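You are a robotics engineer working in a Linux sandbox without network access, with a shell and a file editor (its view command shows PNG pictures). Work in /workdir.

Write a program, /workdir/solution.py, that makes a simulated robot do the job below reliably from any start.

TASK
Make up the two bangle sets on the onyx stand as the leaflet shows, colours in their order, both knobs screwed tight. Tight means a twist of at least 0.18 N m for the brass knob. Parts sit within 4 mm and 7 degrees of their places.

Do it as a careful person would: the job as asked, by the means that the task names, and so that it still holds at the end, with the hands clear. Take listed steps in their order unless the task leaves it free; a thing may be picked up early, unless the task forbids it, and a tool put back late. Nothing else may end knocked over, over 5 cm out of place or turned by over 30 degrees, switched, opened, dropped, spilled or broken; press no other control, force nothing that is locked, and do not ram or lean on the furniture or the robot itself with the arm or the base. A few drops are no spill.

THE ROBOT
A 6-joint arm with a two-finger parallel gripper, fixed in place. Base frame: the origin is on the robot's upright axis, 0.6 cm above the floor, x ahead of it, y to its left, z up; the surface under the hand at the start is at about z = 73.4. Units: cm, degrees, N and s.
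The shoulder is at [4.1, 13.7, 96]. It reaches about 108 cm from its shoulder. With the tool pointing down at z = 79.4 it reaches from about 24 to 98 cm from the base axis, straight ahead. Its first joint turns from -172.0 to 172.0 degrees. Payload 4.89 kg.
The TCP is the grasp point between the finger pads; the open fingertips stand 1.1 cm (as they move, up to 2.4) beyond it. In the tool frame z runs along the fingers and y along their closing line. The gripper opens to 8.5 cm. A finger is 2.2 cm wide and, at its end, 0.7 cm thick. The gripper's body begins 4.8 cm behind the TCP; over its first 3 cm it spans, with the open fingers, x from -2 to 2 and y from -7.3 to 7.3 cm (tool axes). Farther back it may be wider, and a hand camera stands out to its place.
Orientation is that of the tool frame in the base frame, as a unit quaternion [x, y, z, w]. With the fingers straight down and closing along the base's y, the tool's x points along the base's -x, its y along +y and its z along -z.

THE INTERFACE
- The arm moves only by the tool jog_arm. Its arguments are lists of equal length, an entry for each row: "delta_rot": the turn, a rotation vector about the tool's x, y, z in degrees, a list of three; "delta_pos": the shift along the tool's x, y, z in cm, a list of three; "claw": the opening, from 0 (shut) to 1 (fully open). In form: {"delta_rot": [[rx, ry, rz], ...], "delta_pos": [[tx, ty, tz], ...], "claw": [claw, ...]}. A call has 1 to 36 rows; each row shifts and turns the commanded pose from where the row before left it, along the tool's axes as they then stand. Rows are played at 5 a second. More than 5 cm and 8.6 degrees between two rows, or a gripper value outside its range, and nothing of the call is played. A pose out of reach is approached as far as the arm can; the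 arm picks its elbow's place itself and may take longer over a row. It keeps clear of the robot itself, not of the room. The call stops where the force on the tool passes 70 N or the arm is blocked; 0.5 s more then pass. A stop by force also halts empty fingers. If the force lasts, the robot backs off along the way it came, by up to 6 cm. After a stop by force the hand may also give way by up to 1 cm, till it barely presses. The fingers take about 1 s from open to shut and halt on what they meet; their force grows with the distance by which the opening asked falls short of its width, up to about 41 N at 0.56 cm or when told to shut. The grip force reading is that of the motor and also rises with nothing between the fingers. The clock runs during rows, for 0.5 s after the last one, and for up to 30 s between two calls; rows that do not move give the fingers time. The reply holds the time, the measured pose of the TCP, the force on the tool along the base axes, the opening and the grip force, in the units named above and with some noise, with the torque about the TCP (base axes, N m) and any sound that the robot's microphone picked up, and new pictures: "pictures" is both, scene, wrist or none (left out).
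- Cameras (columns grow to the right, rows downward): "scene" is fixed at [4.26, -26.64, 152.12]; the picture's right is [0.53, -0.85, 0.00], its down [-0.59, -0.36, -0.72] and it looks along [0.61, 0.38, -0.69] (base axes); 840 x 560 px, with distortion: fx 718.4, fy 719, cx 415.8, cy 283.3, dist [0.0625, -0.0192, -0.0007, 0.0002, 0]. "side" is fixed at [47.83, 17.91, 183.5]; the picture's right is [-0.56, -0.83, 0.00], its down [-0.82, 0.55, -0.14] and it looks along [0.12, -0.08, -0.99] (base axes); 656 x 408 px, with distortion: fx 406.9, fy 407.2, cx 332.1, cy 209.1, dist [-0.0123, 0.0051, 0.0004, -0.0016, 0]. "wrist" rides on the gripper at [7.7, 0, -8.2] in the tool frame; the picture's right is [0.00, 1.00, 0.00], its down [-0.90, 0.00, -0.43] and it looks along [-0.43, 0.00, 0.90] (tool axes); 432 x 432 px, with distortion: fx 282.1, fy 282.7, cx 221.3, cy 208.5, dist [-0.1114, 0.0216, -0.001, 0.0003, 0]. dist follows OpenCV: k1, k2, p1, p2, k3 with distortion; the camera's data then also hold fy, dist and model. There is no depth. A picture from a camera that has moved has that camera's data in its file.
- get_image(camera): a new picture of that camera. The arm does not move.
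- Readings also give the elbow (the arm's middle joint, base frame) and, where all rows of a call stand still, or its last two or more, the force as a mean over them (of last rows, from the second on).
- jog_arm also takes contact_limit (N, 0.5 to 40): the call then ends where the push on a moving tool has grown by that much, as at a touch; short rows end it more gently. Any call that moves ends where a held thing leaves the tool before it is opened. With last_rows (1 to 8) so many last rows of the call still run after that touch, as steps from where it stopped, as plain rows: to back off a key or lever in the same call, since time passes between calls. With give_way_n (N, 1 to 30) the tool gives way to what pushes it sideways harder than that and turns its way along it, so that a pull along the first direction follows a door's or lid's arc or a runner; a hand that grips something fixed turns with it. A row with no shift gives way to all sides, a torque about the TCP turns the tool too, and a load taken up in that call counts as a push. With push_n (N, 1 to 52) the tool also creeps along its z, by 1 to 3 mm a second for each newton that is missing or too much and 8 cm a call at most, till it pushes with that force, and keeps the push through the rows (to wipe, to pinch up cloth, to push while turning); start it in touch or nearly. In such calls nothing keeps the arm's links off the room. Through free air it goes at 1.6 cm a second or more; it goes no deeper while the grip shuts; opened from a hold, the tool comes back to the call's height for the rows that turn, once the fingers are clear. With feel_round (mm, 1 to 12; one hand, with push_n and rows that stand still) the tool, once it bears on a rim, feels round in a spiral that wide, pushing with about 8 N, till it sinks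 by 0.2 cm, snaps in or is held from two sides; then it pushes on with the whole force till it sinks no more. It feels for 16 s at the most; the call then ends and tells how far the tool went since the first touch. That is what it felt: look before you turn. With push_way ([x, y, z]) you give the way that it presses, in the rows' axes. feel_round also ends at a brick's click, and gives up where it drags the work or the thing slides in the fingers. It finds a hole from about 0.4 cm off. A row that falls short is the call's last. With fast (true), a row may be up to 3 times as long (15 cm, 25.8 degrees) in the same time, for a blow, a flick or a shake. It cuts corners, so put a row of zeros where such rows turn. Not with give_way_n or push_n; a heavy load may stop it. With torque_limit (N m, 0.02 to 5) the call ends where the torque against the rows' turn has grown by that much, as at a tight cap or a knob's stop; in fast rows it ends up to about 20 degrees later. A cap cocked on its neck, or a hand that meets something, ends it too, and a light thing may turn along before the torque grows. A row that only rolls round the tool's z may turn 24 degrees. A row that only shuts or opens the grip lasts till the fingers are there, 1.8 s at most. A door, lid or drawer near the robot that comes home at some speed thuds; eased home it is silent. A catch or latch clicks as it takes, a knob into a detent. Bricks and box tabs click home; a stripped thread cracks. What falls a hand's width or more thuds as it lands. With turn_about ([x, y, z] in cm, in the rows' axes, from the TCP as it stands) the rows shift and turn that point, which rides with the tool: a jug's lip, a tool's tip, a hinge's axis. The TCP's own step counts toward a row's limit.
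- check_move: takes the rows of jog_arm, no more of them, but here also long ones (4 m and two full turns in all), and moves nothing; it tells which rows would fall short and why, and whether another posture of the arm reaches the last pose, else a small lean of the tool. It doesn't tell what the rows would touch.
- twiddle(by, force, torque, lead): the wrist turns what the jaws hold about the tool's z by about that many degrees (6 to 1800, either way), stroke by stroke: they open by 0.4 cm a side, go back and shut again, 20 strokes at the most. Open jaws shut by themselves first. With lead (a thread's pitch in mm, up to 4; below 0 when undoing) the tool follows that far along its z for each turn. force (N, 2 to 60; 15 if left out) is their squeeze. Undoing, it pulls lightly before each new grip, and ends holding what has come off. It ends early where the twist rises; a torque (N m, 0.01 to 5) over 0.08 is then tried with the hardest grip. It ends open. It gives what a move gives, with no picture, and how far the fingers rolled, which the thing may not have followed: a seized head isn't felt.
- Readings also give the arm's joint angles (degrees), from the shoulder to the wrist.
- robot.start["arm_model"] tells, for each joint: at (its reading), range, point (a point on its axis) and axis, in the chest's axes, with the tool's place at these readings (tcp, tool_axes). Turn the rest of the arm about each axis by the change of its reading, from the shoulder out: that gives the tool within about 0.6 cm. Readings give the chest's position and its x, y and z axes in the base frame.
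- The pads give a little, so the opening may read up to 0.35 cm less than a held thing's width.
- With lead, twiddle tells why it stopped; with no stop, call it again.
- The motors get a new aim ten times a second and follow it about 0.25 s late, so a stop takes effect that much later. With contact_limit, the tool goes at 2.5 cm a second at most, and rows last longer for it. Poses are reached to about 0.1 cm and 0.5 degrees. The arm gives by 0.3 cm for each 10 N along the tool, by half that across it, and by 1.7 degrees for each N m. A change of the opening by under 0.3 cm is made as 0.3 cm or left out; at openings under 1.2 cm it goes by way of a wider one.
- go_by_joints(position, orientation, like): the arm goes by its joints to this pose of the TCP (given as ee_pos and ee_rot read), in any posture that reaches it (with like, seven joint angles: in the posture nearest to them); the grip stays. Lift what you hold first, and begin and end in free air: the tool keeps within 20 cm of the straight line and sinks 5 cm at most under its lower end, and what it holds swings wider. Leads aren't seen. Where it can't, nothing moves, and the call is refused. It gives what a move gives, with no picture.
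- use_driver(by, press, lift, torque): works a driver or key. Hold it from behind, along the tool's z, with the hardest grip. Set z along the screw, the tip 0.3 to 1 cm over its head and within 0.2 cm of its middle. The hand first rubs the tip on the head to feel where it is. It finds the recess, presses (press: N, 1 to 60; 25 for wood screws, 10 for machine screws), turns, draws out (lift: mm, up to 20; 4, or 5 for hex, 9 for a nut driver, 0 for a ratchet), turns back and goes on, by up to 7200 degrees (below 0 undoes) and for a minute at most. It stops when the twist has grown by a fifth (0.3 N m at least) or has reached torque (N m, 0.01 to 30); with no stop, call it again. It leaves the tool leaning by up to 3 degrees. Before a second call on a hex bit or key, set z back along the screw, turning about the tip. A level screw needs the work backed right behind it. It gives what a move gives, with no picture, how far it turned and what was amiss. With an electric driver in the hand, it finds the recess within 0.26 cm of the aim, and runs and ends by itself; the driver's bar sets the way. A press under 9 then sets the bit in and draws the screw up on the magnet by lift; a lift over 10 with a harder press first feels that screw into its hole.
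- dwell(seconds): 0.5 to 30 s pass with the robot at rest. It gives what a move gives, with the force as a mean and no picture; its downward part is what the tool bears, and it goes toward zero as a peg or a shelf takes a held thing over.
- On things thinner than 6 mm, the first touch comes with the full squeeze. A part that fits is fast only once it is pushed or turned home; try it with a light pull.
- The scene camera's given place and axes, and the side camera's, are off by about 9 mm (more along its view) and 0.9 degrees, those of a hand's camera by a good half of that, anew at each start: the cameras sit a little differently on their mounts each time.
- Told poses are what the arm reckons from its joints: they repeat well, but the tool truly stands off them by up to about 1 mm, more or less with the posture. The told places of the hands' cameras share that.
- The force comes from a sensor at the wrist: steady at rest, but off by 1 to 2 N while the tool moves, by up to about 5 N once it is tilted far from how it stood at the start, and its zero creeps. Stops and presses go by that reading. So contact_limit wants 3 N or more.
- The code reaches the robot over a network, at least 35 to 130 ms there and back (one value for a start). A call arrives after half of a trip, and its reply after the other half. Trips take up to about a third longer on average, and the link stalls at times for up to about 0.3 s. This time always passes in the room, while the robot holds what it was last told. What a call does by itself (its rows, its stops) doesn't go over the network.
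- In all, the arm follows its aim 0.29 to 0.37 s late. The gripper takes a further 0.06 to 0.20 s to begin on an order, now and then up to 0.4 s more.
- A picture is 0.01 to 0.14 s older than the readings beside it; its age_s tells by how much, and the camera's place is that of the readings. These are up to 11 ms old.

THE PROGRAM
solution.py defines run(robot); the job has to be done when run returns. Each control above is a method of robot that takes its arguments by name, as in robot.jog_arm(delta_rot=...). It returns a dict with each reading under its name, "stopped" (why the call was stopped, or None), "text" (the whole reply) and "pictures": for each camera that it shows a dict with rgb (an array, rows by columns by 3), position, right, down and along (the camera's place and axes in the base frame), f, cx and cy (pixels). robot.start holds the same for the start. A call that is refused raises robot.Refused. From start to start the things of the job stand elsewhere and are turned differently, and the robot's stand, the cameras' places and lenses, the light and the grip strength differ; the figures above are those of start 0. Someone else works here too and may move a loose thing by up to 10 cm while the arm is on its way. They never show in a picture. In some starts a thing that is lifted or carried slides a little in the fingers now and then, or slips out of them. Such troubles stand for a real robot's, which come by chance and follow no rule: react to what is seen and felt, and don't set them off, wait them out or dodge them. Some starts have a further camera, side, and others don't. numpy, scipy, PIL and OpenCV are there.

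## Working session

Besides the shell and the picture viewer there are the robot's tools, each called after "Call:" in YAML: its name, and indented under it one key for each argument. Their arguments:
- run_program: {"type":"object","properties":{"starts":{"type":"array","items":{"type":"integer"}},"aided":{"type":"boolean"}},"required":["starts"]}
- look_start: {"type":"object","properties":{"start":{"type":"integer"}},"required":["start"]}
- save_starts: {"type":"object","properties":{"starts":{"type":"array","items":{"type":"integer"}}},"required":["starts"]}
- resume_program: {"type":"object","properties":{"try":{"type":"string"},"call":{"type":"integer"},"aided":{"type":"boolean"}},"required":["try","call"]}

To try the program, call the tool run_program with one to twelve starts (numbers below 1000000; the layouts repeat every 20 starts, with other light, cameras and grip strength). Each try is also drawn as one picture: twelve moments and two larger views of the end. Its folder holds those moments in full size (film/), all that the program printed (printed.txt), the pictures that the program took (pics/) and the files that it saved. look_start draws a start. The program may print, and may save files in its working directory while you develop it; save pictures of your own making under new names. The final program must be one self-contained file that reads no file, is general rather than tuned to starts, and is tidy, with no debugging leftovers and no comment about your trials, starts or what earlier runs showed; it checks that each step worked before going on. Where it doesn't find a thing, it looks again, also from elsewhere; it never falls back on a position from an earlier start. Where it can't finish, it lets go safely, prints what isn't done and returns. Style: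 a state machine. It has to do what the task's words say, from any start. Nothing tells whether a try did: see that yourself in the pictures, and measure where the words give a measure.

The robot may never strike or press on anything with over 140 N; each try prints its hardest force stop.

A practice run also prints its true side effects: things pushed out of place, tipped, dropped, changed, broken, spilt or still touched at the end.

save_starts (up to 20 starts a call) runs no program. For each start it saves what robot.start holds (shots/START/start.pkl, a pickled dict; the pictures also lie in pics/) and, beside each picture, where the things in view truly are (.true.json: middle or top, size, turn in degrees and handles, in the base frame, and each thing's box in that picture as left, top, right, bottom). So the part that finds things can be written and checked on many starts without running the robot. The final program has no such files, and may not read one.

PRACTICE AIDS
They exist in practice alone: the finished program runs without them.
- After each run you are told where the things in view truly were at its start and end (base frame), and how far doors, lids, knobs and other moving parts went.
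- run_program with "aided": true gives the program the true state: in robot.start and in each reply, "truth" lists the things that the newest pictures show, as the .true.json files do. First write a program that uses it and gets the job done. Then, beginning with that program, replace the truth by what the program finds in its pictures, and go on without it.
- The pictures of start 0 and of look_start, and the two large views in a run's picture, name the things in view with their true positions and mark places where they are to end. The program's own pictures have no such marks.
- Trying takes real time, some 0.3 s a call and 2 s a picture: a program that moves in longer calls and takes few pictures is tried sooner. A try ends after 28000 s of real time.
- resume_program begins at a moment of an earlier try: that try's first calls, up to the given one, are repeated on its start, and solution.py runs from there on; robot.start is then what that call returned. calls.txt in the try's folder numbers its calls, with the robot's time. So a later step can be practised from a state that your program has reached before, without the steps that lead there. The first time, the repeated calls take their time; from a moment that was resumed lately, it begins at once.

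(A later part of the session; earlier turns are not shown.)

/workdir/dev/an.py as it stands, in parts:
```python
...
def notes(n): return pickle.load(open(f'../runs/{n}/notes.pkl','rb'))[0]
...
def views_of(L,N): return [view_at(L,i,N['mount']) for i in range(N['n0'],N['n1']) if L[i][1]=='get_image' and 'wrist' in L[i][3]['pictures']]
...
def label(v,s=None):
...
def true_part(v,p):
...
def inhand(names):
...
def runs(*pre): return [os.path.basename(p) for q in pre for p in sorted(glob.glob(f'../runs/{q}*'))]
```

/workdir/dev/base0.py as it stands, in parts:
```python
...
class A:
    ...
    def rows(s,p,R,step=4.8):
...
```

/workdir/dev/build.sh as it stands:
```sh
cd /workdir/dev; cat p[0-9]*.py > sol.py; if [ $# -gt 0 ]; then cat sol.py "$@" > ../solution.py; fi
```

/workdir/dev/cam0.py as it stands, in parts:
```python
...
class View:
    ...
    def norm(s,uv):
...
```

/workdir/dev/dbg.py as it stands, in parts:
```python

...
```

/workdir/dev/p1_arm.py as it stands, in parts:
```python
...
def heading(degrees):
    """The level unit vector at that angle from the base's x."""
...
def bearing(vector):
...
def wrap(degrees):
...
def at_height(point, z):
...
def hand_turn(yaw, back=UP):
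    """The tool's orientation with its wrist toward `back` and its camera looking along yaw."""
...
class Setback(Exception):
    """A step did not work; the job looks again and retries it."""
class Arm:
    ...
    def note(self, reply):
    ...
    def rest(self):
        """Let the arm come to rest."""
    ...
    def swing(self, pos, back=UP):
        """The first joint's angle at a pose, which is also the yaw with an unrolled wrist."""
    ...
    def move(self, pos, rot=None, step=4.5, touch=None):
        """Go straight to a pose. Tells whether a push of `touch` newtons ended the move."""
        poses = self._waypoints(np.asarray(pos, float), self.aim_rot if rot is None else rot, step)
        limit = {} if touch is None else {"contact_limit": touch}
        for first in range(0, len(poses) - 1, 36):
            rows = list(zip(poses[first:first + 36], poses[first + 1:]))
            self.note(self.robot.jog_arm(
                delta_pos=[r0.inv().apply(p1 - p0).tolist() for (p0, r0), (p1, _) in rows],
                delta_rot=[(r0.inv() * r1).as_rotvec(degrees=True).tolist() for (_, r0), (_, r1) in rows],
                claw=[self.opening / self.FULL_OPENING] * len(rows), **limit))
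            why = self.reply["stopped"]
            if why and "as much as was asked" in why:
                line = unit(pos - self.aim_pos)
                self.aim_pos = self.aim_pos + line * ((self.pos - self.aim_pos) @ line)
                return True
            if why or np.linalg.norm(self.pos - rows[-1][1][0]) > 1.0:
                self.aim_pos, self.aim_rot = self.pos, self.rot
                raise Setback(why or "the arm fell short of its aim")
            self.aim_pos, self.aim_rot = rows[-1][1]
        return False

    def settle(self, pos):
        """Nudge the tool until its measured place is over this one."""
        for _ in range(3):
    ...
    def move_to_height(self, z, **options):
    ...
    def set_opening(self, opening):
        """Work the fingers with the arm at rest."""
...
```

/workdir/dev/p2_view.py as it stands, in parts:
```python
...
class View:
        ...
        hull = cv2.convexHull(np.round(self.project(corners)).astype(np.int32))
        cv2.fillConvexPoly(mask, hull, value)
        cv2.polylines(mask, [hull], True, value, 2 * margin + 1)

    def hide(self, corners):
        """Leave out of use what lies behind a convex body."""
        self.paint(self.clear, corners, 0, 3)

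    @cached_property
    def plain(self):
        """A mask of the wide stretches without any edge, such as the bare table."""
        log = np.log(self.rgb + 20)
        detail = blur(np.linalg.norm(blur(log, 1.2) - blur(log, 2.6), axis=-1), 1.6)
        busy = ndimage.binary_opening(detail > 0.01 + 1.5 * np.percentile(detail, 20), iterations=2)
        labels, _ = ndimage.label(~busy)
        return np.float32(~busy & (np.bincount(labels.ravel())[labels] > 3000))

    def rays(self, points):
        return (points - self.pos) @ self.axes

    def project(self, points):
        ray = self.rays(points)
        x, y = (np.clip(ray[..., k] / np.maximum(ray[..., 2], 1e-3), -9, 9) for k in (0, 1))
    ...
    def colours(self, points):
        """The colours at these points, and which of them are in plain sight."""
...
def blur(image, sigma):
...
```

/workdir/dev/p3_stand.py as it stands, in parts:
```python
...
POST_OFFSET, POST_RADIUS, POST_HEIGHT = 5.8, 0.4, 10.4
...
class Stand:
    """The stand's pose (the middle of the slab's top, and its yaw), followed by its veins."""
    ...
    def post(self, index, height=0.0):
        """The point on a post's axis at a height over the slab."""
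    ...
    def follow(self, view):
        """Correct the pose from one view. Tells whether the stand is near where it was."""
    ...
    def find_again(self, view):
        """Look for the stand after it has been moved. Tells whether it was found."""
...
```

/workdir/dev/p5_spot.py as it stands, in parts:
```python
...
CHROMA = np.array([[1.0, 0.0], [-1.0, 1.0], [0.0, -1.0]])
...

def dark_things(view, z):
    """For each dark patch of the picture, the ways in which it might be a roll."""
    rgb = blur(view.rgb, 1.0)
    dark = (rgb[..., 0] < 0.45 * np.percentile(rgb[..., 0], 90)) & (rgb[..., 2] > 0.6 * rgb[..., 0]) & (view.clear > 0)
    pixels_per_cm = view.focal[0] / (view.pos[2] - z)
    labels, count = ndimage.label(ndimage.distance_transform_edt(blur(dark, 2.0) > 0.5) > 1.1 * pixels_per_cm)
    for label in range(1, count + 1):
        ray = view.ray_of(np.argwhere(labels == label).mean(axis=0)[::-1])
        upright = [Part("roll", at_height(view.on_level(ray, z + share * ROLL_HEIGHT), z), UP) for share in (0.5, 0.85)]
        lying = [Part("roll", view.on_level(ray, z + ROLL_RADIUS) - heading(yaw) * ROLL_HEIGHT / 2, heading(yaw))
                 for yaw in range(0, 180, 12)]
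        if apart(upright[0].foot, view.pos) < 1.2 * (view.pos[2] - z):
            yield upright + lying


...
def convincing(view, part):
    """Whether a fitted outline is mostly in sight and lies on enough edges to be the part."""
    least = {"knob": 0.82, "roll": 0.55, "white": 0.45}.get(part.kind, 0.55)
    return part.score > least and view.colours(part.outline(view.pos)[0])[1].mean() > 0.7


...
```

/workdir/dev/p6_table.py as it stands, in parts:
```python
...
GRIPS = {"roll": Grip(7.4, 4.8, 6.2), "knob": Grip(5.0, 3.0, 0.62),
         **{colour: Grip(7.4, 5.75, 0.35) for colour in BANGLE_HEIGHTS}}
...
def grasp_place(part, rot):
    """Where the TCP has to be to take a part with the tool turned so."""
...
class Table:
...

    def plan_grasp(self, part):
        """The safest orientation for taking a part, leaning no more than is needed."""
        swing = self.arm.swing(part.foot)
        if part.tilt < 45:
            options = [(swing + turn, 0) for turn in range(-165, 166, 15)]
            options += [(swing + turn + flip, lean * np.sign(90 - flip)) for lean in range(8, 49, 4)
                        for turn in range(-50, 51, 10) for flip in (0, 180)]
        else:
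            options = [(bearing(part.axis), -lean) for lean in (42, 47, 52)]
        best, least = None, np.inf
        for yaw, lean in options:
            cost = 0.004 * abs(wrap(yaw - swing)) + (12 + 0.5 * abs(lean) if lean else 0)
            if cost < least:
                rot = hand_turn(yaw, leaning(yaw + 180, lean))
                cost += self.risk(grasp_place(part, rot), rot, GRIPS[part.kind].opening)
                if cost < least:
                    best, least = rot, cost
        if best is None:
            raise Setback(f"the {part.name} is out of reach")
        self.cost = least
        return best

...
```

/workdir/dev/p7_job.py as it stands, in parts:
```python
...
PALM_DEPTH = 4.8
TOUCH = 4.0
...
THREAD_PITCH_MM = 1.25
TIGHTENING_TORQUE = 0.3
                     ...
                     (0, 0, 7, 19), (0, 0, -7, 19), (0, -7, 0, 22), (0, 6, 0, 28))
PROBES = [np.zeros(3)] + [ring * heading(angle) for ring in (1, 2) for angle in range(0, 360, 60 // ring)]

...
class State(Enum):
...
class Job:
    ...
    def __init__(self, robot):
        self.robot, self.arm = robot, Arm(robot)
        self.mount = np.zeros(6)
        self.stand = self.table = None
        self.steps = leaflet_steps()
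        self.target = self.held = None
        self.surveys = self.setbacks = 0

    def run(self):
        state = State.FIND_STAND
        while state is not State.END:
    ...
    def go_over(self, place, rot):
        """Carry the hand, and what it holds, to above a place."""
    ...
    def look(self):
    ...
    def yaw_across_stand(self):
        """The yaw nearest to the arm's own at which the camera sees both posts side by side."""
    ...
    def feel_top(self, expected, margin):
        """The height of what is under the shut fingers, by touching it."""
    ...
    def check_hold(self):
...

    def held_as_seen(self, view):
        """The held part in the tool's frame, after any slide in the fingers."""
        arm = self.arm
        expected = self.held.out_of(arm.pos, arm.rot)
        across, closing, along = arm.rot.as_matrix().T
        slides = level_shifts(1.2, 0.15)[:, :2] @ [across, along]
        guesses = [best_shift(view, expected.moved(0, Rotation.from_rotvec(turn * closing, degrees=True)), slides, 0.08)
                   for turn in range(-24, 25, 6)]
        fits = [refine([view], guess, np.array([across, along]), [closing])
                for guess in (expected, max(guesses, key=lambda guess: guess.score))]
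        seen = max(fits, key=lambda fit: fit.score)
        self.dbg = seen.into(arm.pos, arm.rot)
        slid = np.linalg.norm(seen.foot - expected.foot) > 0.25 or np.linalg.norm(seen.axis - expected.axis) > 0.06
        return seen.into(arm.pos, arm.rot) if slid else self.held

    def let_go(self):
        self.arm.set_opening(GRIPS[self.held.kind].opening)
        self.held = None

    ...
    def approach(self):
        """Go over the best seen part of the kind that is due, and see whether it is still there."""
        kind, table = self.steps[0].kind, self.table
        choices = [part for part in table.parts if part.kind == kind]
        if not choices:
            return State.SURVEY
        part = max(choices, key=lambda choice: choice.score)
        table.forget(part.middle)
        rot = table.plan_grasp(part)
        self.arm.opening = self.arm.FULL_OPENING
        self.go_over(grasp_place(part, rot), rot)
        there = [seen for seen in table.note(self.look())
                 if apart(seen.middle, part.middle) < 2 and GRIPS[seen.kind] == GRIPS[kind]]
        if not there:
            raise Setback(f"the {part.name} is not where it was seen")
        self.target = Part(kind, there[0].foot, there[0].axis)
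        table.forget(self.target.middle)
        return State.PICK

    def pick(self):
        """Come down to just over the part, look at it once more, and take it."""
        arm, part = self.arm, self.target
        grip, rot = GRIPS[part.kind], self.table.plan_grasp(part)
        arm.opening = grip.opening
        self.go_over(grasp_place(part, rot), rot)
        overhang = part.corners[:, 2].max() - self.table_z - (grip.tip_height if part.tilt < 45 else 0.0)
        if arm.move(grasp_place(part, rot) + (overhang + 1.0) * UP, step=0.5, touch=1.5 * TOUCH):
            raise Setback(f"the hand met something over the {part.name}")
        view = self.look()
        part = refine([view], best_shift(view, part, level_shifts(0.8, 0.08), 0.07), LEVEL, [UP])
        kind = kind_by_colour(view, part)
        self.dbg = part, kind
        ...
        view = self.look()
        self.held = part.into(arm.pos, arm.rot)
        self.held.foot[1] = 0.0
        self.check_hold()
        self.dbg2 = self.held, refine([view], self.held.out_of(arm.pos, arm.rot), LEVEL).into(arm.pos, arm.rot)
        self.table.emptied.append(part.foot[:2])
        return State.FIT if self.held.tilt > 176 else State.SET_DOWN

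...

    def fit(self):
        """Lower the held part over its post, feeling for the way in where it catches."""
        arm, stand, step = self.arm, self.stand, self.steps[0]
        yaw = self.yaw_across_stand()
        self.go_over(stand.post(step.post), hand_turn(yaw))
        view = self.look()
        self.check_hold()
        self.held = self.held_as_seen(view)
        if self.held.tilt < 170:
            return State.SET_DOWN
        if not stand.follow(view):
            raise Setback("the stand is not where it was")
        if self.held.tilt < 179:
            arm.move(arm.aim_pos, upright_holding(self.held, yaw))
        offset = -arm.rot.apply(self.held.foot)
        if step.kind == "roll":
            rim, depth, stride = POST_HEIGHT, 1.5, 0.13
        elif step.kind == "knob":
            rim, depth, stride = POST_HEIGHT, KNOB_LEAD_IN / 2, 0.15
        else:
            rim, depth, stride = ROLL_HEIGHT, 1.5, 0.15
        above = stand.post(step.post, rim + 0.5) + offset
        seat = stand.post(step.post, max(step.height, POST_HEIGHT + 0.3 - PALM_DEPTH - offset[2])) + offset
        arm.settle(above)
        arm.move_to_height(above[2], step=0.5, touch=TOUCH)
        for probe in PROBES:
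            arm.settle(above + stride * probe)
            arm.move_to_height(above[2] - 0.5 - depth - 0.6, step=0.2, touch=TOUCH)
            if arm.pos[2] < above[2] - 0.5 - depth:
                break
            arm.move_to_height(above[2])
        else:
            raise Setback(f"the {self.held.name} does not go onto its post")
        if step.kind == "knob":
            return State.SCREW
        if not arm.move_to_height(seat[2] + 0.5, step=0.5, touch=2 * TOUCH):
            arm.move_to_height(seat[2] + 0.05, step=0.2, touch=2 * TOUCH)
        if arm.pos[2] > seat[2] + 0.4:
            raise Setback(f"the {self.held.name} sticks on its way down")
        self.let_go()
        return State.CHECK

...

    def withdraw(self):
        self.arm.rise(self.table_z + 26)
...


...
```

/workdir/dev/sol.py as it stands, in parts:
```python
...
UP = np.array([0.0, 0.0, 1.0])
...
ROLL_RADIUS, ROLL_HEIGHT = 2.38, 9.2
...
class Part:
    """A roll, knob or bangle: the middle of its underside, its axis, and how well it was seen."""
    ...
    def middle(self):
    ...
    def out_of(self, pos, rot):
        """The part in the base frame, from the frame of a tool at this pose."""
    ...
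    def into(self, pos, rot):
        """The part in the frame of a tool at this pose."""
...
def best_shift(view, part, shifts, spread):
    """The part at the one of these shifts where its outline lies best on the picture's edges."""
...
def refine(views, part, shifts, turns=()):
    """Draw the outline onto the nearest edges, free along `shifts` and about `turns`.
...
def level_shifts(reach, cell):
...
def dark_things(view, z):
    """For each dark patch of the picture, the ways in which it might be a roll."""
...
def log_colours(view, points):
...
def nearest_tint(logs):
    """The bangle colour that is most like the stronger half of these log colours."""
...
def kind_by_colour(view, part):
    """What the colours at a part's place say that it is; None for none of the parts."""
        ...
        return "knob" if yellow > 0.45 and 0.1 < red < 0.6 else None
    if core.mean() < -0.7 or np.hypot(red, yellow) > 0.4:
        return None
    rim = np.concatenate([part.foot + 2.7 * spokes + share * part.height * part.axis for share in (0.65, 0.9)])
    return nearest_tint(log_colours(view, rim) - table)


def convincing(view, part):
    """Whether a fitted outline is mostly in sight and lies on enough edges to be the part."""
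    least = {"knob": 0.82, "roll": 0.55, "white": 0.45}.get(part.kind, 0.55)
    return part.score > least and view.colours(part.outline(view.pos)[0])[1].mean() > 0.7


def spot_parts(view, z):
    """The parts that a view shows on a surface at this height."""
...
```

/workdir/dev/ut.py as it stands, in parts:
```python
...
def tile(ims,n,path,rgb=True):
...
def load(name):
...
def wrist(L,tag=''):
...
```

View /workdir/v/a.png

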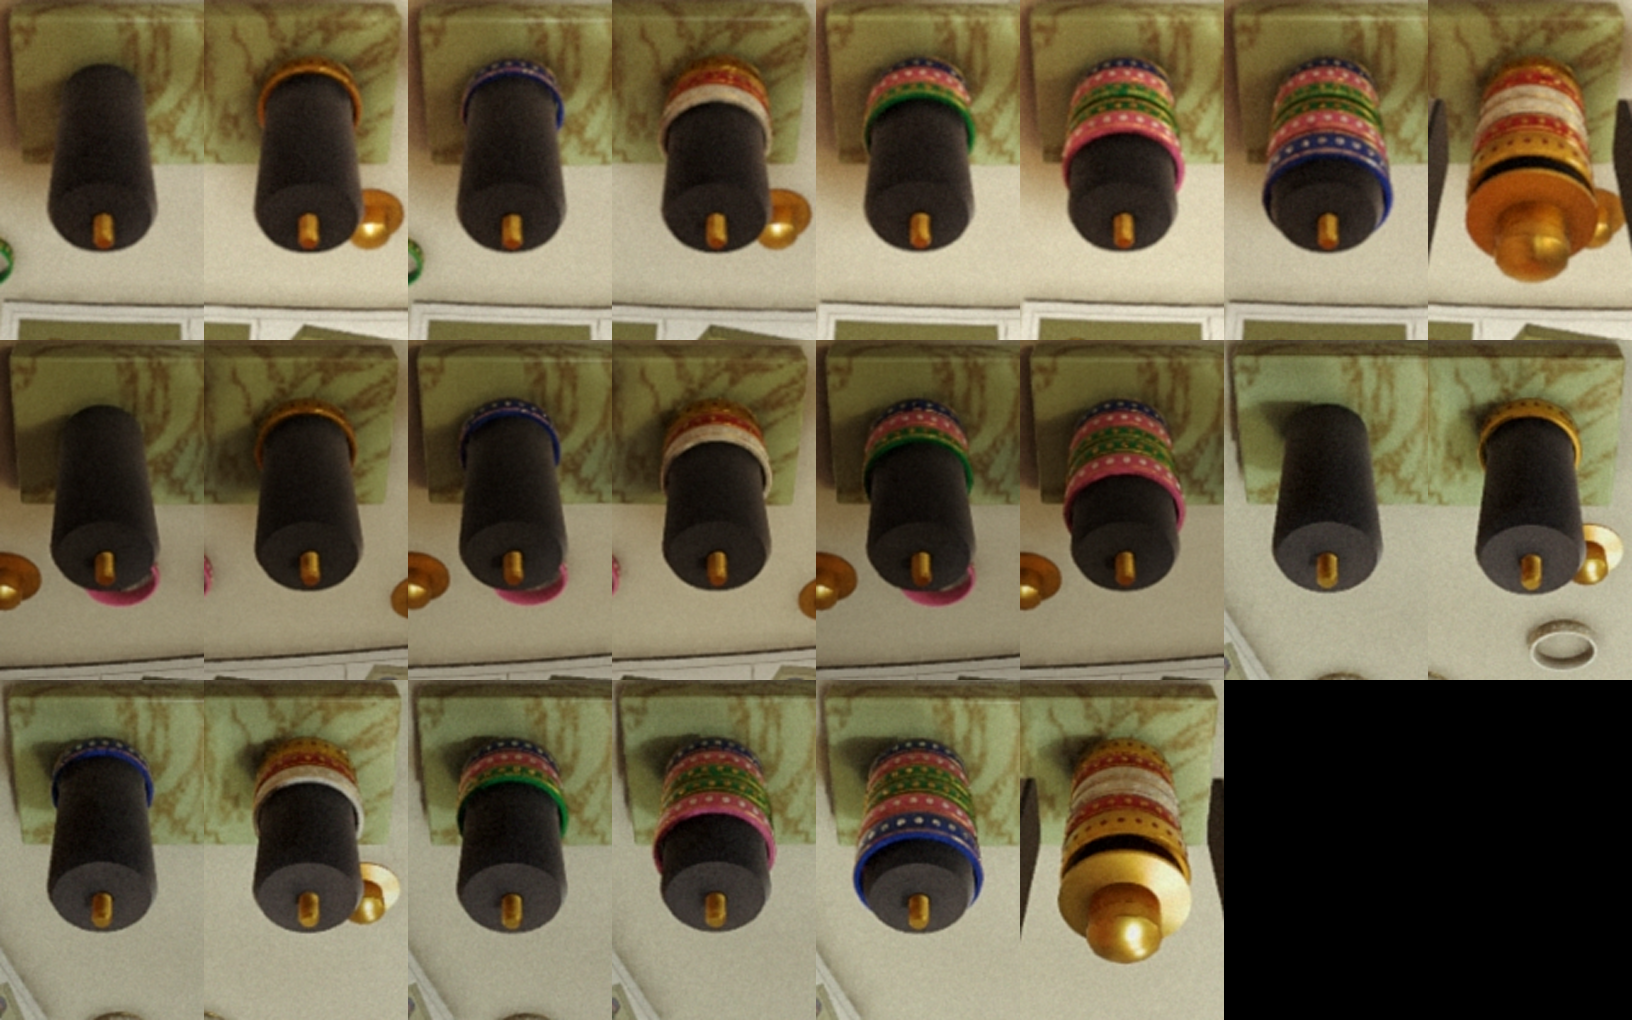

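View /workdir/v/b.png

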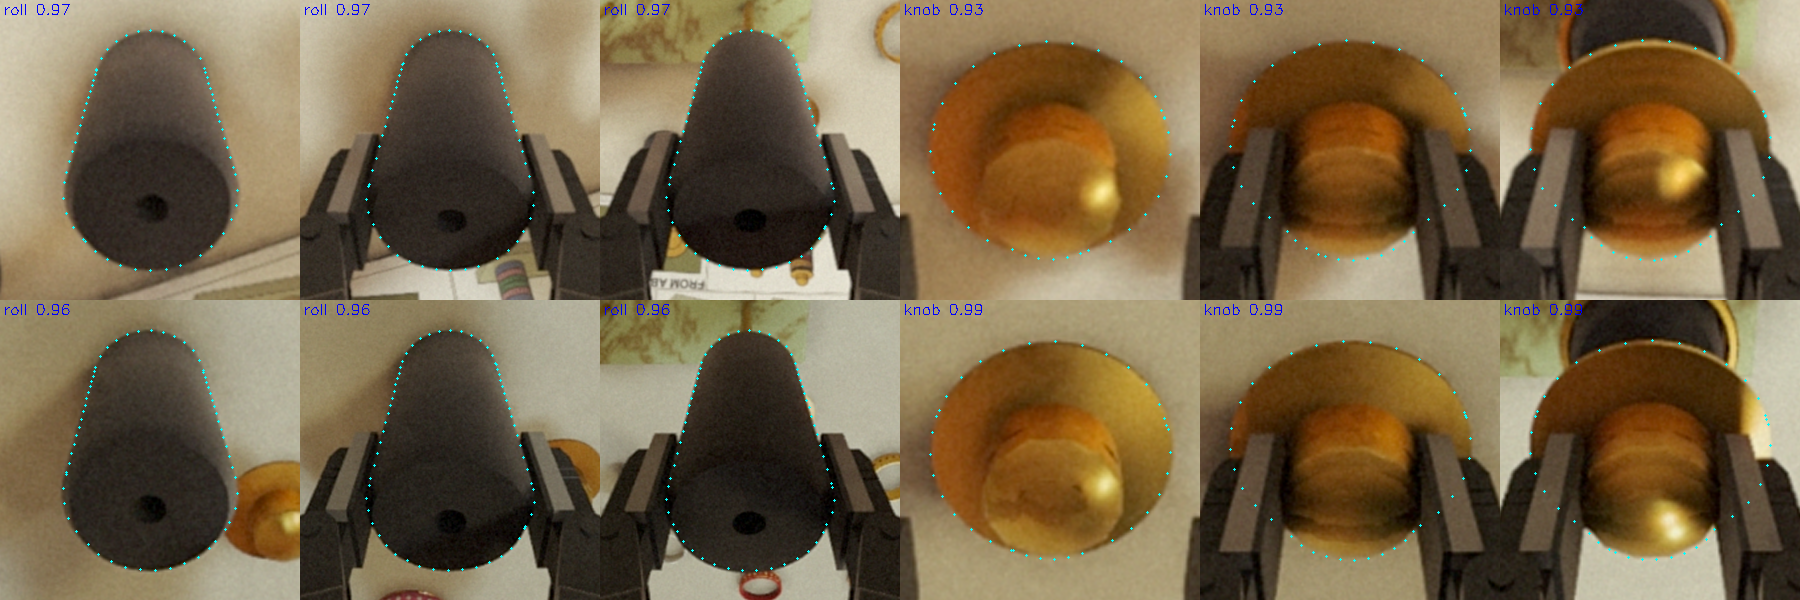

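```bash
cd /workdir/dev && cat > t10.py <<'EOF'
from an import *
E={}
def fit(v,h,wide):
    ex=h.out_of(v.hp,v.hr); across,closing,along=v.hr.as_matrix().T
    if wide: ex=best_shift(v,ex,level_shifts(1.5,0.06)[:,:2]@[across,along],0.06)
    return refine([v],ex,np.array([across,along])).into(v.hp,v.hr)
for n,L,a,b,h,v0,v1 in inhand(runs(*sys.argv[1:])):
    x=true_part(v1,h.out_of(v1.hp,v1.hr))
    e=v1.hr.inv().apply(x['centre']-v1.hp)-h.middle if x else np.zeros(3)
    f0=fit(v0,h,1); f1=fit(v1,h,1)
    row=[*e[::2],*(f0.foot-h.foot)[::2],*(f1.foot-h.foot)[::2],*(f1.foot-f0.foot)[::2],f0.score,f1.score]
    if abs(e).max()>.2: print(n,b['tag'],h.kind,np.array(row))
    else: E.setdefault(h.kind,[]).append(row[2:])
for k in E: print(k,len(E[k]),np.mean(E[k],0),np.std(E[k],0),np.min(E[k],0)[-2:])
for n in runs(*sys.argv[1:]): print(n,[N['dbg'][11:16] for N in notes(n) if N['tag'] in('check 14','check 15')])
EOF
python t10.py 009 010
```

```text
009_start0 fit 11 pink [ 0.01 -0.54 -0.01 -0.01 -0.02 -0.46 -0.01 -0.46  0.73  0.66]
010_start1 fit 13 blue [-0.05 -0.27  0.06 -0.02  0.04 -0.27 -0.01 -0.24  0.69  0.61]
010_start3 fit 6 white [-0.35 -0.   -0.48  0.4  -0.3   0.06  0.18 -0.34  0.72  0.58]
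roll 10 [ 0.01 -0.03  0.01 -0.03 -0.01  0.    0.89  0.94] [0.03 0.04 0.04 0.04 0.03 0.02 0.09 0.09] [0.72 0.71]
gold 9 [ 0.04 -0.05  0.01 -0.   -0.03  0.05  0.77  0.62] [0.05 0.06 0.04 0.05 0.05 0.07 0.08 0.05] [0.63 0.55]
blue 8 [-0.05  0.06  0.    0.01  0.05 -0.05  0.71  0.64] [0.09 0.1  0.04 0.03 0.1  0.1  0.06 0.08] [0.59 0.5 ]
red 10 [-0.03  0.09 -0.03  0.01  0.   -0.08  0.73  0.62] [0.1  0.15 0.05 0.04 0.09 0.15 0.03 0.05] [0.69 0.55]
pink 9 [ 0.01 -0.02  0.   -0.01 -0.01  0.02  0.79  0.67] [0.02 0.03 0.03 0.05 0.03 0.04 0.04 0.06] [0.75 0.59]
white 9 [-0.04  0.09 -0.01  0.    0.02 -0.09  0.72  0.63] [0.1  0.18 0.05 0.09 0.08 0.18 0.08 0.05] [0.59 0.56]
green 10 [-0.    0.01 -0.02  0.   -0.02 -0.    0.72  0.64] [0.06 0.08 0.04 0.04 0.08 0.1  0.05 0.07] [0.65 0.56]
knob 12 [-0.05  0.14 -0.01  0.11  0.03 -0.03  0.88  0.86] [0.04 0.05 0.04 0.03 0.01 0.03 0.08 0.12] [0.72 0.62]
009_start0 ['-0.01', '-0.01']
010_start1 []
010_start3 []
010_start6 ['-0.00', '-0.00']
010_start7 ['0.010', '0.020']
```

```bash
cd /workdir/dev && python - <<'EOF'
s=open('p5_spot.py').read()
old=s[s.index("    if core.mean() < -0.7"):s.index("def convincing")]
new='''    rim = np.concatenate([part.foot + 2.7 * spokes + share * part.height * part.axis for share in (0.65, 0.9)])
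    rim = log_colours(view, rim) - table
    colour = nearest_tint(rim)
    return None if np.hypot(red, yellow) > 0.45 or (colour == "white" and np.median(rim) < -0.7) else colour


'''
s=s.replace(old,new)
open('p5_spot.py','w').write(s)
EOF
sh build.sh; cat > t11.py <<'EOF'
from an import *
import sol
ims=[]
for n in runs(*sys.argv[1:]):
    L=load(n)
    for N in notes(n):
        if N['tag'].startswith('approach') and 'Setback' in N['dbg2']:
            v=views_of(L,N)[0]; T=N['stand'][0][2]-2.4
            c=sol.convincing; sol.convincing=lambda v,p:True
            P=spot_parts(v,T); sol.convincing=c
            print(n,N['dbg2'][13:30],[(p.kind,p.foot[:2],round(p.score,2),round(p.tilt),c(v,p)) for p in P])
            im=label(v); im[v.plain==0]=im[v.plain==0]*[1,.7,1]; ims.append(im)
tile(ims,5,'../v/a.png')
EOF
python t11.py 009 010
```

```text
009_start0  blue bangle is n [('blue', array([ 54.51, -15.2 ]), np.float64(0.54), 0, np.False_), ('white', array([ 44.57, -12.53]), np.float64(0.34), 0, np.False_), ('roll', array([ 44.97, -12.39]), np.float64(0.46), 90, np.False_)]
010_start1  blue bangle is n [('pink', array([ 55.5 , -70.64]), np.float64(0.83), 0, np.True_), ('blue', array([ 36.29, -60.15]), np.float64(0.72), 0, np.True_), ('blue', array([ 46.31, -56.29]), np.float64(0.48), 0, np.False_)]
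010_start3  roll is not wher [('gold', array([ 55.8 , -63.39]), np.float64(0.96), 0, np.True_), ('gold', array([ 85.23, -61.92]), np.float64(0.88), 0, np.True_), ('knob', array([ 65.71, -61.64]), np.float64(1.0), 0, np.True_), ('white', array([ 75.82, -36.25]), np.float64(0.6), 0, np.True_)]
010_start6  blue bangle is n [('blue', array([ 32.67, -42.39]), np.float64(0.46), 0, np.False_), ('white', array([ 17.52, -38.93]), np.float64(0.2), 0, np.False_), ('pink', array([ 40.49, -35.93]), np.float64(0.76), 0, np.True_), ('white', array([ 13.8 , -34.95]), np.float64(0.28), 0, np.False_), ('roll', array([ 25.28, -36.62]), np.float64(0.34), 90, np.False_), ('roll', array([ 23.83, -39.03]), np.float64(0.47), 90, np.False_)]
010_start6  blue bangle is n [('green', array([ 31.66, -68.5 ]), np.float64(0.91), 0, np.True_), ('blue', array([ 18.88, -59.34]), np.float64(0.51), 0, np.False_)]
```

View /workdir/v/a.png

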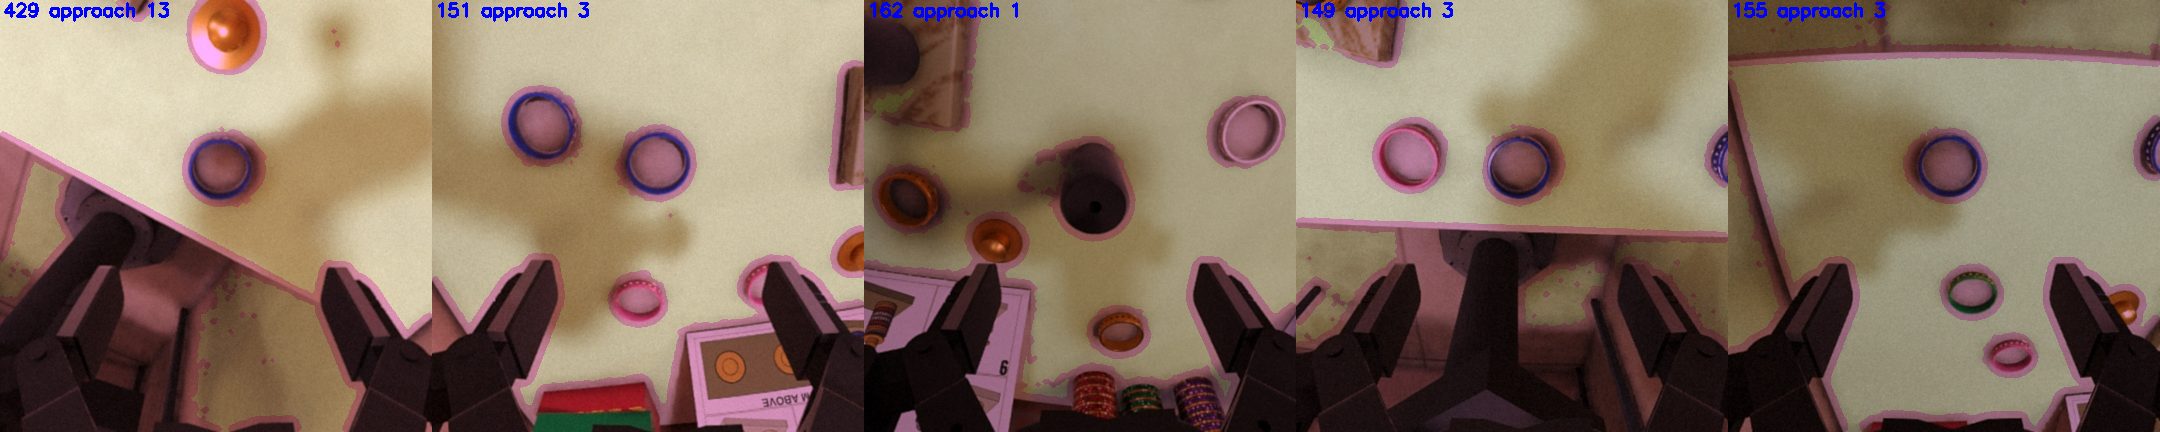

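```bash
cd /workdir/dev && python - <<'EOF'
from an import *
n='010_start3'; L=load(n); N=[N for N in notes(n) if N['n0']<=162<N['n1']][0]
v=views_of(L,N)[0]; T=N['stand'][0][2]-2.4
for ch in dark_things(v,T):
    ps=[best_shift(v,g,level_shifts(1.8,.3),.26) for g in ch]; p=max(ps,key=lambda p:p.score); print(ch[0].foot,p,kind_by_colour(v,p),[round(p.score,2) for p in ps[:3]])
print(v.rgb[205:215,215:222].mean((0,1)),v.rgb[155:165,220:230].mean((0,1)),np.percentile(v.rgb,90,axis=(0,1)))
for n in runs('008','009','010'):
    L=load(n); print(n,np.percentile(wrist(L)[3][1]['rgb'],80,axis=(0,1)))
for i in range(20):
    d=pickle.load(open(f'../shots/{i}/start.pkl','rb')); print(np.percentile(d['pictures']['wrist']['rgb'],85,axis=(0,1)),end=' ')
EOF
```

```text
[ 49.99 -50.92  73.93] Part(kind='roll', foot=array([ 48.19, -52.12,  73.93]), axis=array([0., 0., 1.]), score=np.float32(0.5290494)) roll [np.float32(0.53), np.float32(0.51), np.float32(0.46)]
[23.14 18.26 14.41] [44.19 36.21 26.89] [168. 158. 131.]
008_start1 [218. 207. 175.]
008_start3 [164. 154. 124.]
008_start6 [172. 168. 144.]
008_start7 [176. 165. 137.]
009_start0 [225. 216. 187.]
010_start1 [214. 204. 175.]
010_start3 [157. 147. 121.]
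010_start6 [187. 183. 157.]
010_start7 [197. 186. 157.]
[209. 199. 171.] [216. 205. 173.] [210. 206. 183.] [155. 145. 117.] [184. 176. 149.] [177. 166. 136.] [186. 181. 155.] [169. 158. 131.] [217. 209. 169.] [217. 199. 170.] [233. 227. 197.] [177. 174. 147.] [180. 176. 151.] [175. 174. 154.] [167. 163. 139.] [235. 214. 179.] [188. 180. 151.] [202. 207. 179.] [182. 173. 147.] [202. 203. 177.] 
```

```bash
cd /workdir/dev && python - <<'EOF'
def sub(f,a,b):
    s=open(f).read(); assert a in s,(f,a); open(f,'w').write(s.replace(a,b))
def between(f,a,b,new):
    s=open(f).read(); i=s.index(a); j=s.index(b,i); open(f,'w').write(s[:i]+new+s[j:])
open('ed.py','w').write('''def sub(f,a,b):
    s=open(f).read(); assert a in s,(f,a); open(f,'w').write(s.replace(a,b))
def between(f,a,b,new):
    s=open(f).read(); i=s.index(a); j=s.index(b,i) if b else len(s); open(f,'w').write(s[:i]+new+s[j:])
''')
sub('p2_view.py','''    @cached_property
    def plain''','''    @cached_property
    def white(self):
        """The colour of the lit table."""
        return np.percentile(self.rgb, 85, axis=(0, 1))

    @cached_property
    def plain''')
sub('p5_spot.py','''    rgb = blur(view.rgb, 1.0)
    dark = (rgb[..., 0] < 0.45 * np.percentile(rgb[..., 0], 90)) & (rgb[..., 2] > 0.6 * rgb[..., 0]) & (view.clear > 0)
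''','''    dark = like_velvet(blur(view.rgb, 1.0) / view.white) * view.clear
''')
sub('p5_spot.py','def dark_things','''def like_velvet(colours):
    """Which of these colours, given as shares of the table's, are a dark grey."""
    red, yellow = np.moveaxis(np.log(colours + 0.04) @ CHROMA, -1, 0)
    return (colours.mean(axis=-1) < 0.42) & (abs(red - 0.05) < 0.25) & (abs(yellow) < 0.3)


def dark_things''')
sub('p5_spot.py','"white": 0.45}.get(part.kind, 0.55)','"white": 0.45}.get(part.kind, 0.35)')
sub('p1_arm.py','''            if why or np.linalg.norm(self.pos - rows[-1][1][0]) > 1.0:
                self.aim_pos, self.aim_rot = self.pos, self.rot
                raise Setback(why or "the arm fell short of its aim")
            self.aim_pos, self.aim_rot = rows[-1][1]
''','''            self.aim_pos, self.aim_rot = rows[-1][1]
            if why or np.linalg.norm(self.pos - self.aim_pos) > 2.0:
                self.aim_pos, self.aim_rot = self.pos, self.rot
                raise Setback(why or "the arm fell short of its aim")
''')
sub('p6_table.py','''    def plan_grasp(self, part):
        """The safest orientation for taking a part, leaning no more than is needed."""''','''    def plan_grasp(self, part, favoured):
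        """The safest orientation for taking a part, near a favoured turn of the wrist, and leaning least."""''')
sub('p6_table.py','0.004 * abs(wrap(yaw - swing))','0.01 * abs(wrap(yaw - swing - favoured))')
J='p7_job.py'
between(J,'    def held_as_seen','    def let_go','''    def measure_hold(self, view):
        """Note where the held part is, should it have slid in the fingers."""
        arm = self.arm
        expected = self.held.out_of(arm.pos, arm.rot)
        pad_plane = arm.rot.as_matrix().T[::2]
        seen = refine([view], best_shift(view, expected, level_shifts(1.5, 0.06)[:, :2] @ pad_plane, 0.06), pad_plane)
        self.dbg = seen.into(arm.pos, arm.rot)
        if seen.score < 0.3:
            raise Setback(f"the {seen.name} sits askew in the fingers")
        if np.linalg.norm(seen.foot - expected.foot) > 0.2:
            self.held = seen.into(arm.pos, arm.rot)

    def view_stand(self, post):
        """A slanting view of a post, with the stand's pose brought up to date."""
        yaw = self.yaw_across_stand()
        self.go_over(self.stand.post(post) - 8 * heading(yaw), hand_turn(yaw))
        view = self.look()
        if self.stand.follow(view):
            return view
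        for turn in (0, 70, -70):
            self.go_over(self.stand.middle + 26 * UP - 3 * heading(yaw + turn), hand_turn(yaw + turn))
            if self.stand.find_again(self.look()):
                raise Setback("the stand has been moved")
        raise Setback("the stand is not in sight")

    def plan_grasp(self, part):
        """After a setback, a part is taken from another side."""
        return self.table.plan_grasp(part, (0, 45, -45, 90, -90)[self.setbacks % 5])

''')
sub(J,'rot = table.plan_grasp(part)','rot = self.plan_grasp(part)')
sub(J,'self.table.plan_grasp(part)\n','self.plan_grasp(part)\n')
sub(J,'''        view = self.look()
        self.held = part.into''','''        self.held = part.into''')
between(J,'        self.dbg2 = self.held','        self.table.emptied','')
between(J,'    def fit(self)','    def withdraw','''    def fit(self):
        """Lower the held part over its post, feeling for the way in where it catches."""
        arm, stand, step = self.arm, self.stand, self.steps[0]
        self.go_over(stand.post(step.post), hand_turn(self.yaw_across_stand()))
        view = self.look()
        self.check_hold()
        self.measure_hold(view)
        if not stand.follow(view):
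            raise Setback("the stand is not where it was")
        rim, entry = {"roll": (POST_HEIGHT, 1.0), "knob": (POST_HEIGHT, 0.2)}.get(step.kind, (ROLL_HEIGHT, 1.0))
        offset = -arm.rot.apply(self.held.foot)
        on_rim = stand.post(step.post, rim) + offset
        arm.settle(on_rim)
        if arm.move_to_height(on_rim[2] + 0.8, step=0.4, touch=TOUCH):
            raise Setback(f"the {self.held.name} met something over the post")
        for probe in PROBES:
            arm.settle(on_rim + probe)
            arm.move_to_height(on_rim[2] - entry - 0.6, step=0.2, touch=TOUCH)
            if arm.pos[2] < on_rim[2] - entry:
                break
            arm.move_to_height(arm.pos[2] + 0.5)
        else:
            raise Setback(f"the {self.held.name} does not go onto its post")
        seat = stand.middle[2] + max(step.height + offset[2], POST_HEIGHT + 0.3 - PALM_DEPTH)
        if step.kind != "knob":
            if not arm.move_to_height(seat + 0.6, step=0.5, touch=2 * TOUCH):
                arm.move_to_height(seat + 0.05, step=0.2, touch=2 * TOUCH)
            if arm.pos[2] > seat + 0.8:
                raise Setback(f"the {self.held.name} sticks on its way down")
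        self.check_hold()
        if step.kind == "knob":
            return State.SCREW
        self.let_go()
        return State.CHECK

    def screw(self):
        """Run the knob down its thread until the twist shows that it is tight."""
        arm, rot = self.arm, hand_turn(self.yaw_across_stand())
        self.held = None
        for _ in range(6):
            self.knob_is_tight = arm.screw(540, TIGHTENING_TORQUE, THREAD_PITCH_MM)
            if self.knob_is_tight:
                return State.CHECK
            if arm.gap < GRIPS["knob"].width:
                break
            arm.move(arm.pos, rot)
        raise Setback("the knob did not tighten")

    def check(self):
        """See, or for a knob feel, whether the part that is due sits where it belongs."""
        arm, step = self.arm, self.steps[0]
        view = self.view_stand(step.post)
        seated = Part(step.kind, self.stand.post(step.post, step.height), UP)
        if step.kind == "knob":
            top = seated.foot + seated.height * UP
            proud = self.dbg = self.feel_top(top, 2.2) - top[2]
            if proud < -0.7:
                return State.APPROACH
            if proud > 0.25 or not self.knob_is_tight:
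                arm.set_opening(GRIPS["knob"].opening)
                arm.move_to_height(grasp_place(seated, arm.rot)[2] + proud, step=0.3, touch=TOUCH)
                return State.SCREW
        else:
            bare = bare_velvet(view, self.stand.post(step.post))
            self.dbg = bare
        self.steps.pop(0)
        self.surveys = self.setbacks = 0
        self.knob_is_tight = False
        return State.APPROACH if self.steps else State.WITHDRAW

    def recover(self):
        """Get the hand clear after a setback, and go on from what it holds and sees."""
        arm = self.arm
        if self.table is None:
            return State.FIND_STAND
        arm.rest()
        if not self.held or abs(arm.gap - GRIPS[self.held.kind].width) > 0.4:
            self.let_go()
        place = arm.pos
        self.go_over(at_height(place, self.table_z + 22), hand_turn(arm.swing(place)))
        if self.held:
            return State.SET_DOWN
        self.table.note(self.look())
        return State.APPROACH

''')
sub(J,"GRIPS[self.held.kind].opening)\n        self.held = None","GRIPS[self.steps[0].kind].opening)\n        self.held = None")
sub(J,"[ring * heading(angle)","[0.14 * ring * heading(angle)")
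sub(J,"        self.surveys = self.setbacks = 0\n\n    def run","        self.surveys = self.setbacks = 0\n        self.knob_is_tight = False\n\n    def run")
open('p5_spot.py','a').write('''

ROLL_LEVELS = np.arange(0.2, ROLL_HEIGHT, 0.2)


def bare_velvet(view, foot):
    """For each of ROLL_LEVELS, how much of the near side of a roll standing here shows bare."""
    facing = bearing(view.pos - foot)
    side = ROLL_RADIUS * np.array([heading(facing + turn) for turn in range(-40, 41, 4)])
    rgb, _ = view.colours(foot + side + ROLL_LEVELS[:, None, None] * UP)
    return like_velvet(rgb / view.white).mean(axis=1)
''')
EOF
sh build.sh rec.py dbg.py; cat > t12.py <<'EOF'
from an import *
for n in runs(*sys.argv[1:]):
    L=load(n); o=[]
    for N in notes(n):
        if N['tag'].startswith('check'):
            k=int(N['tag'].split()[1])
            if k in (0,1,2,3,7,13):
                v=views_of(L,N)[0]; S=Stand(*N['stand']); o.append(''.join(str(min(9,int(b*10))) for b in bare_velvet(v,S.post(k%2))))
                if k==0: o.append(''.join(str(min(9,int(b*10))) for b in bare_velvet(v,S.post(1))))
    print(n); print(' '.join(o[:3])); print(' '.join(o[3:]))
EOF
python t12.py 009 010; python t7.py 008_start1 008_start3 008_start6 008_start7 | head -8; python t11.py 010_start3 | cut -c300-
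```

```text
009_start0
248999999999999999999999999999999999999999999 000000000000000111111111111222223333323333233 289999999999999999999999999999999999999999999
000000379999999999999999999999999999999999999 744100399999999999999999999999999999999999999 000000000000000000399999999999999999999999999 100000000000000000000000000000102110320099999
010_start1
018999999999999999999999999999999999999999999 000000000000001111111111112222333333333333333 038999999999999999999999999999999999999999999
000000399999999999999999999999999999999999999 584200599999999999999999999999999999999999999 850000000000000000028999999999999999999999999 750000000000000000000000000000310002500199999
010_start3
016999999999999999999999999999999999999999999 000000000000000000000000101112222222111222222 037999999999999999999999999999999999999999999
000000079999999999999999999999999999999999999 442000189999999999999999999999999999999999999 530000000000000000029999999999999999999999999
010_start6
206999999999999999998989999999899999999999999 000000000000000111111111112222233333333333323 159999999989999999899999999987998778988899999
000000008999999989998999999999999999999899999 740000159999999989999998998788788988799999999 760000000000000000008999999888889896879999999 770000000000000000000000000000253010300019999
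010_start7
069999999999999999999999999999999999999999999 000000000000000000000000111111222222223233233 189999999999999999999999999999999999999999999
000000199999999999999999999999999999999999999 730000399999999999999999999999999999999999999 520000000000000000089999999999999999999999999 610000000000000000000000000000203101300099999
miss 008_start3 green stone bangle survey 8
miss 008_start6 gold stone bangle survey 1
0.3748622106181251
roll 38 [0.82 0.88 1.  ]
knob 21 [0.93 1.   1.  ]
gold 32 [0.65 0.82 1.  ]
red 41 [0.66 0.84 1.  ]
white 37 [0.5  0.54 0.97]
', array([ 67.77, -48.44]), np.float64(0.84), 0, np.True_)]
```

```bash
cd /workdir/dev && python - <<'EOF'
from ed import *
J='p7_job.py'
sub(J,'''            self.dbg = bare
''','''            under_top = (0.0 if step.kind == "roll" else step.height + seated.height) - ROLL_LEVELS
            if bare[under_top < -0.8].min() < 0.4:
                raise Setback("something is on the roll")
            if step.kind != "roll" and bare[abs(under_top - 0.8) < 0.35].mean() > 0.5:
                return State.APPROACH
''')
EOF
sh build.sh rec.py dbg.py
```

```text
(no output)
```

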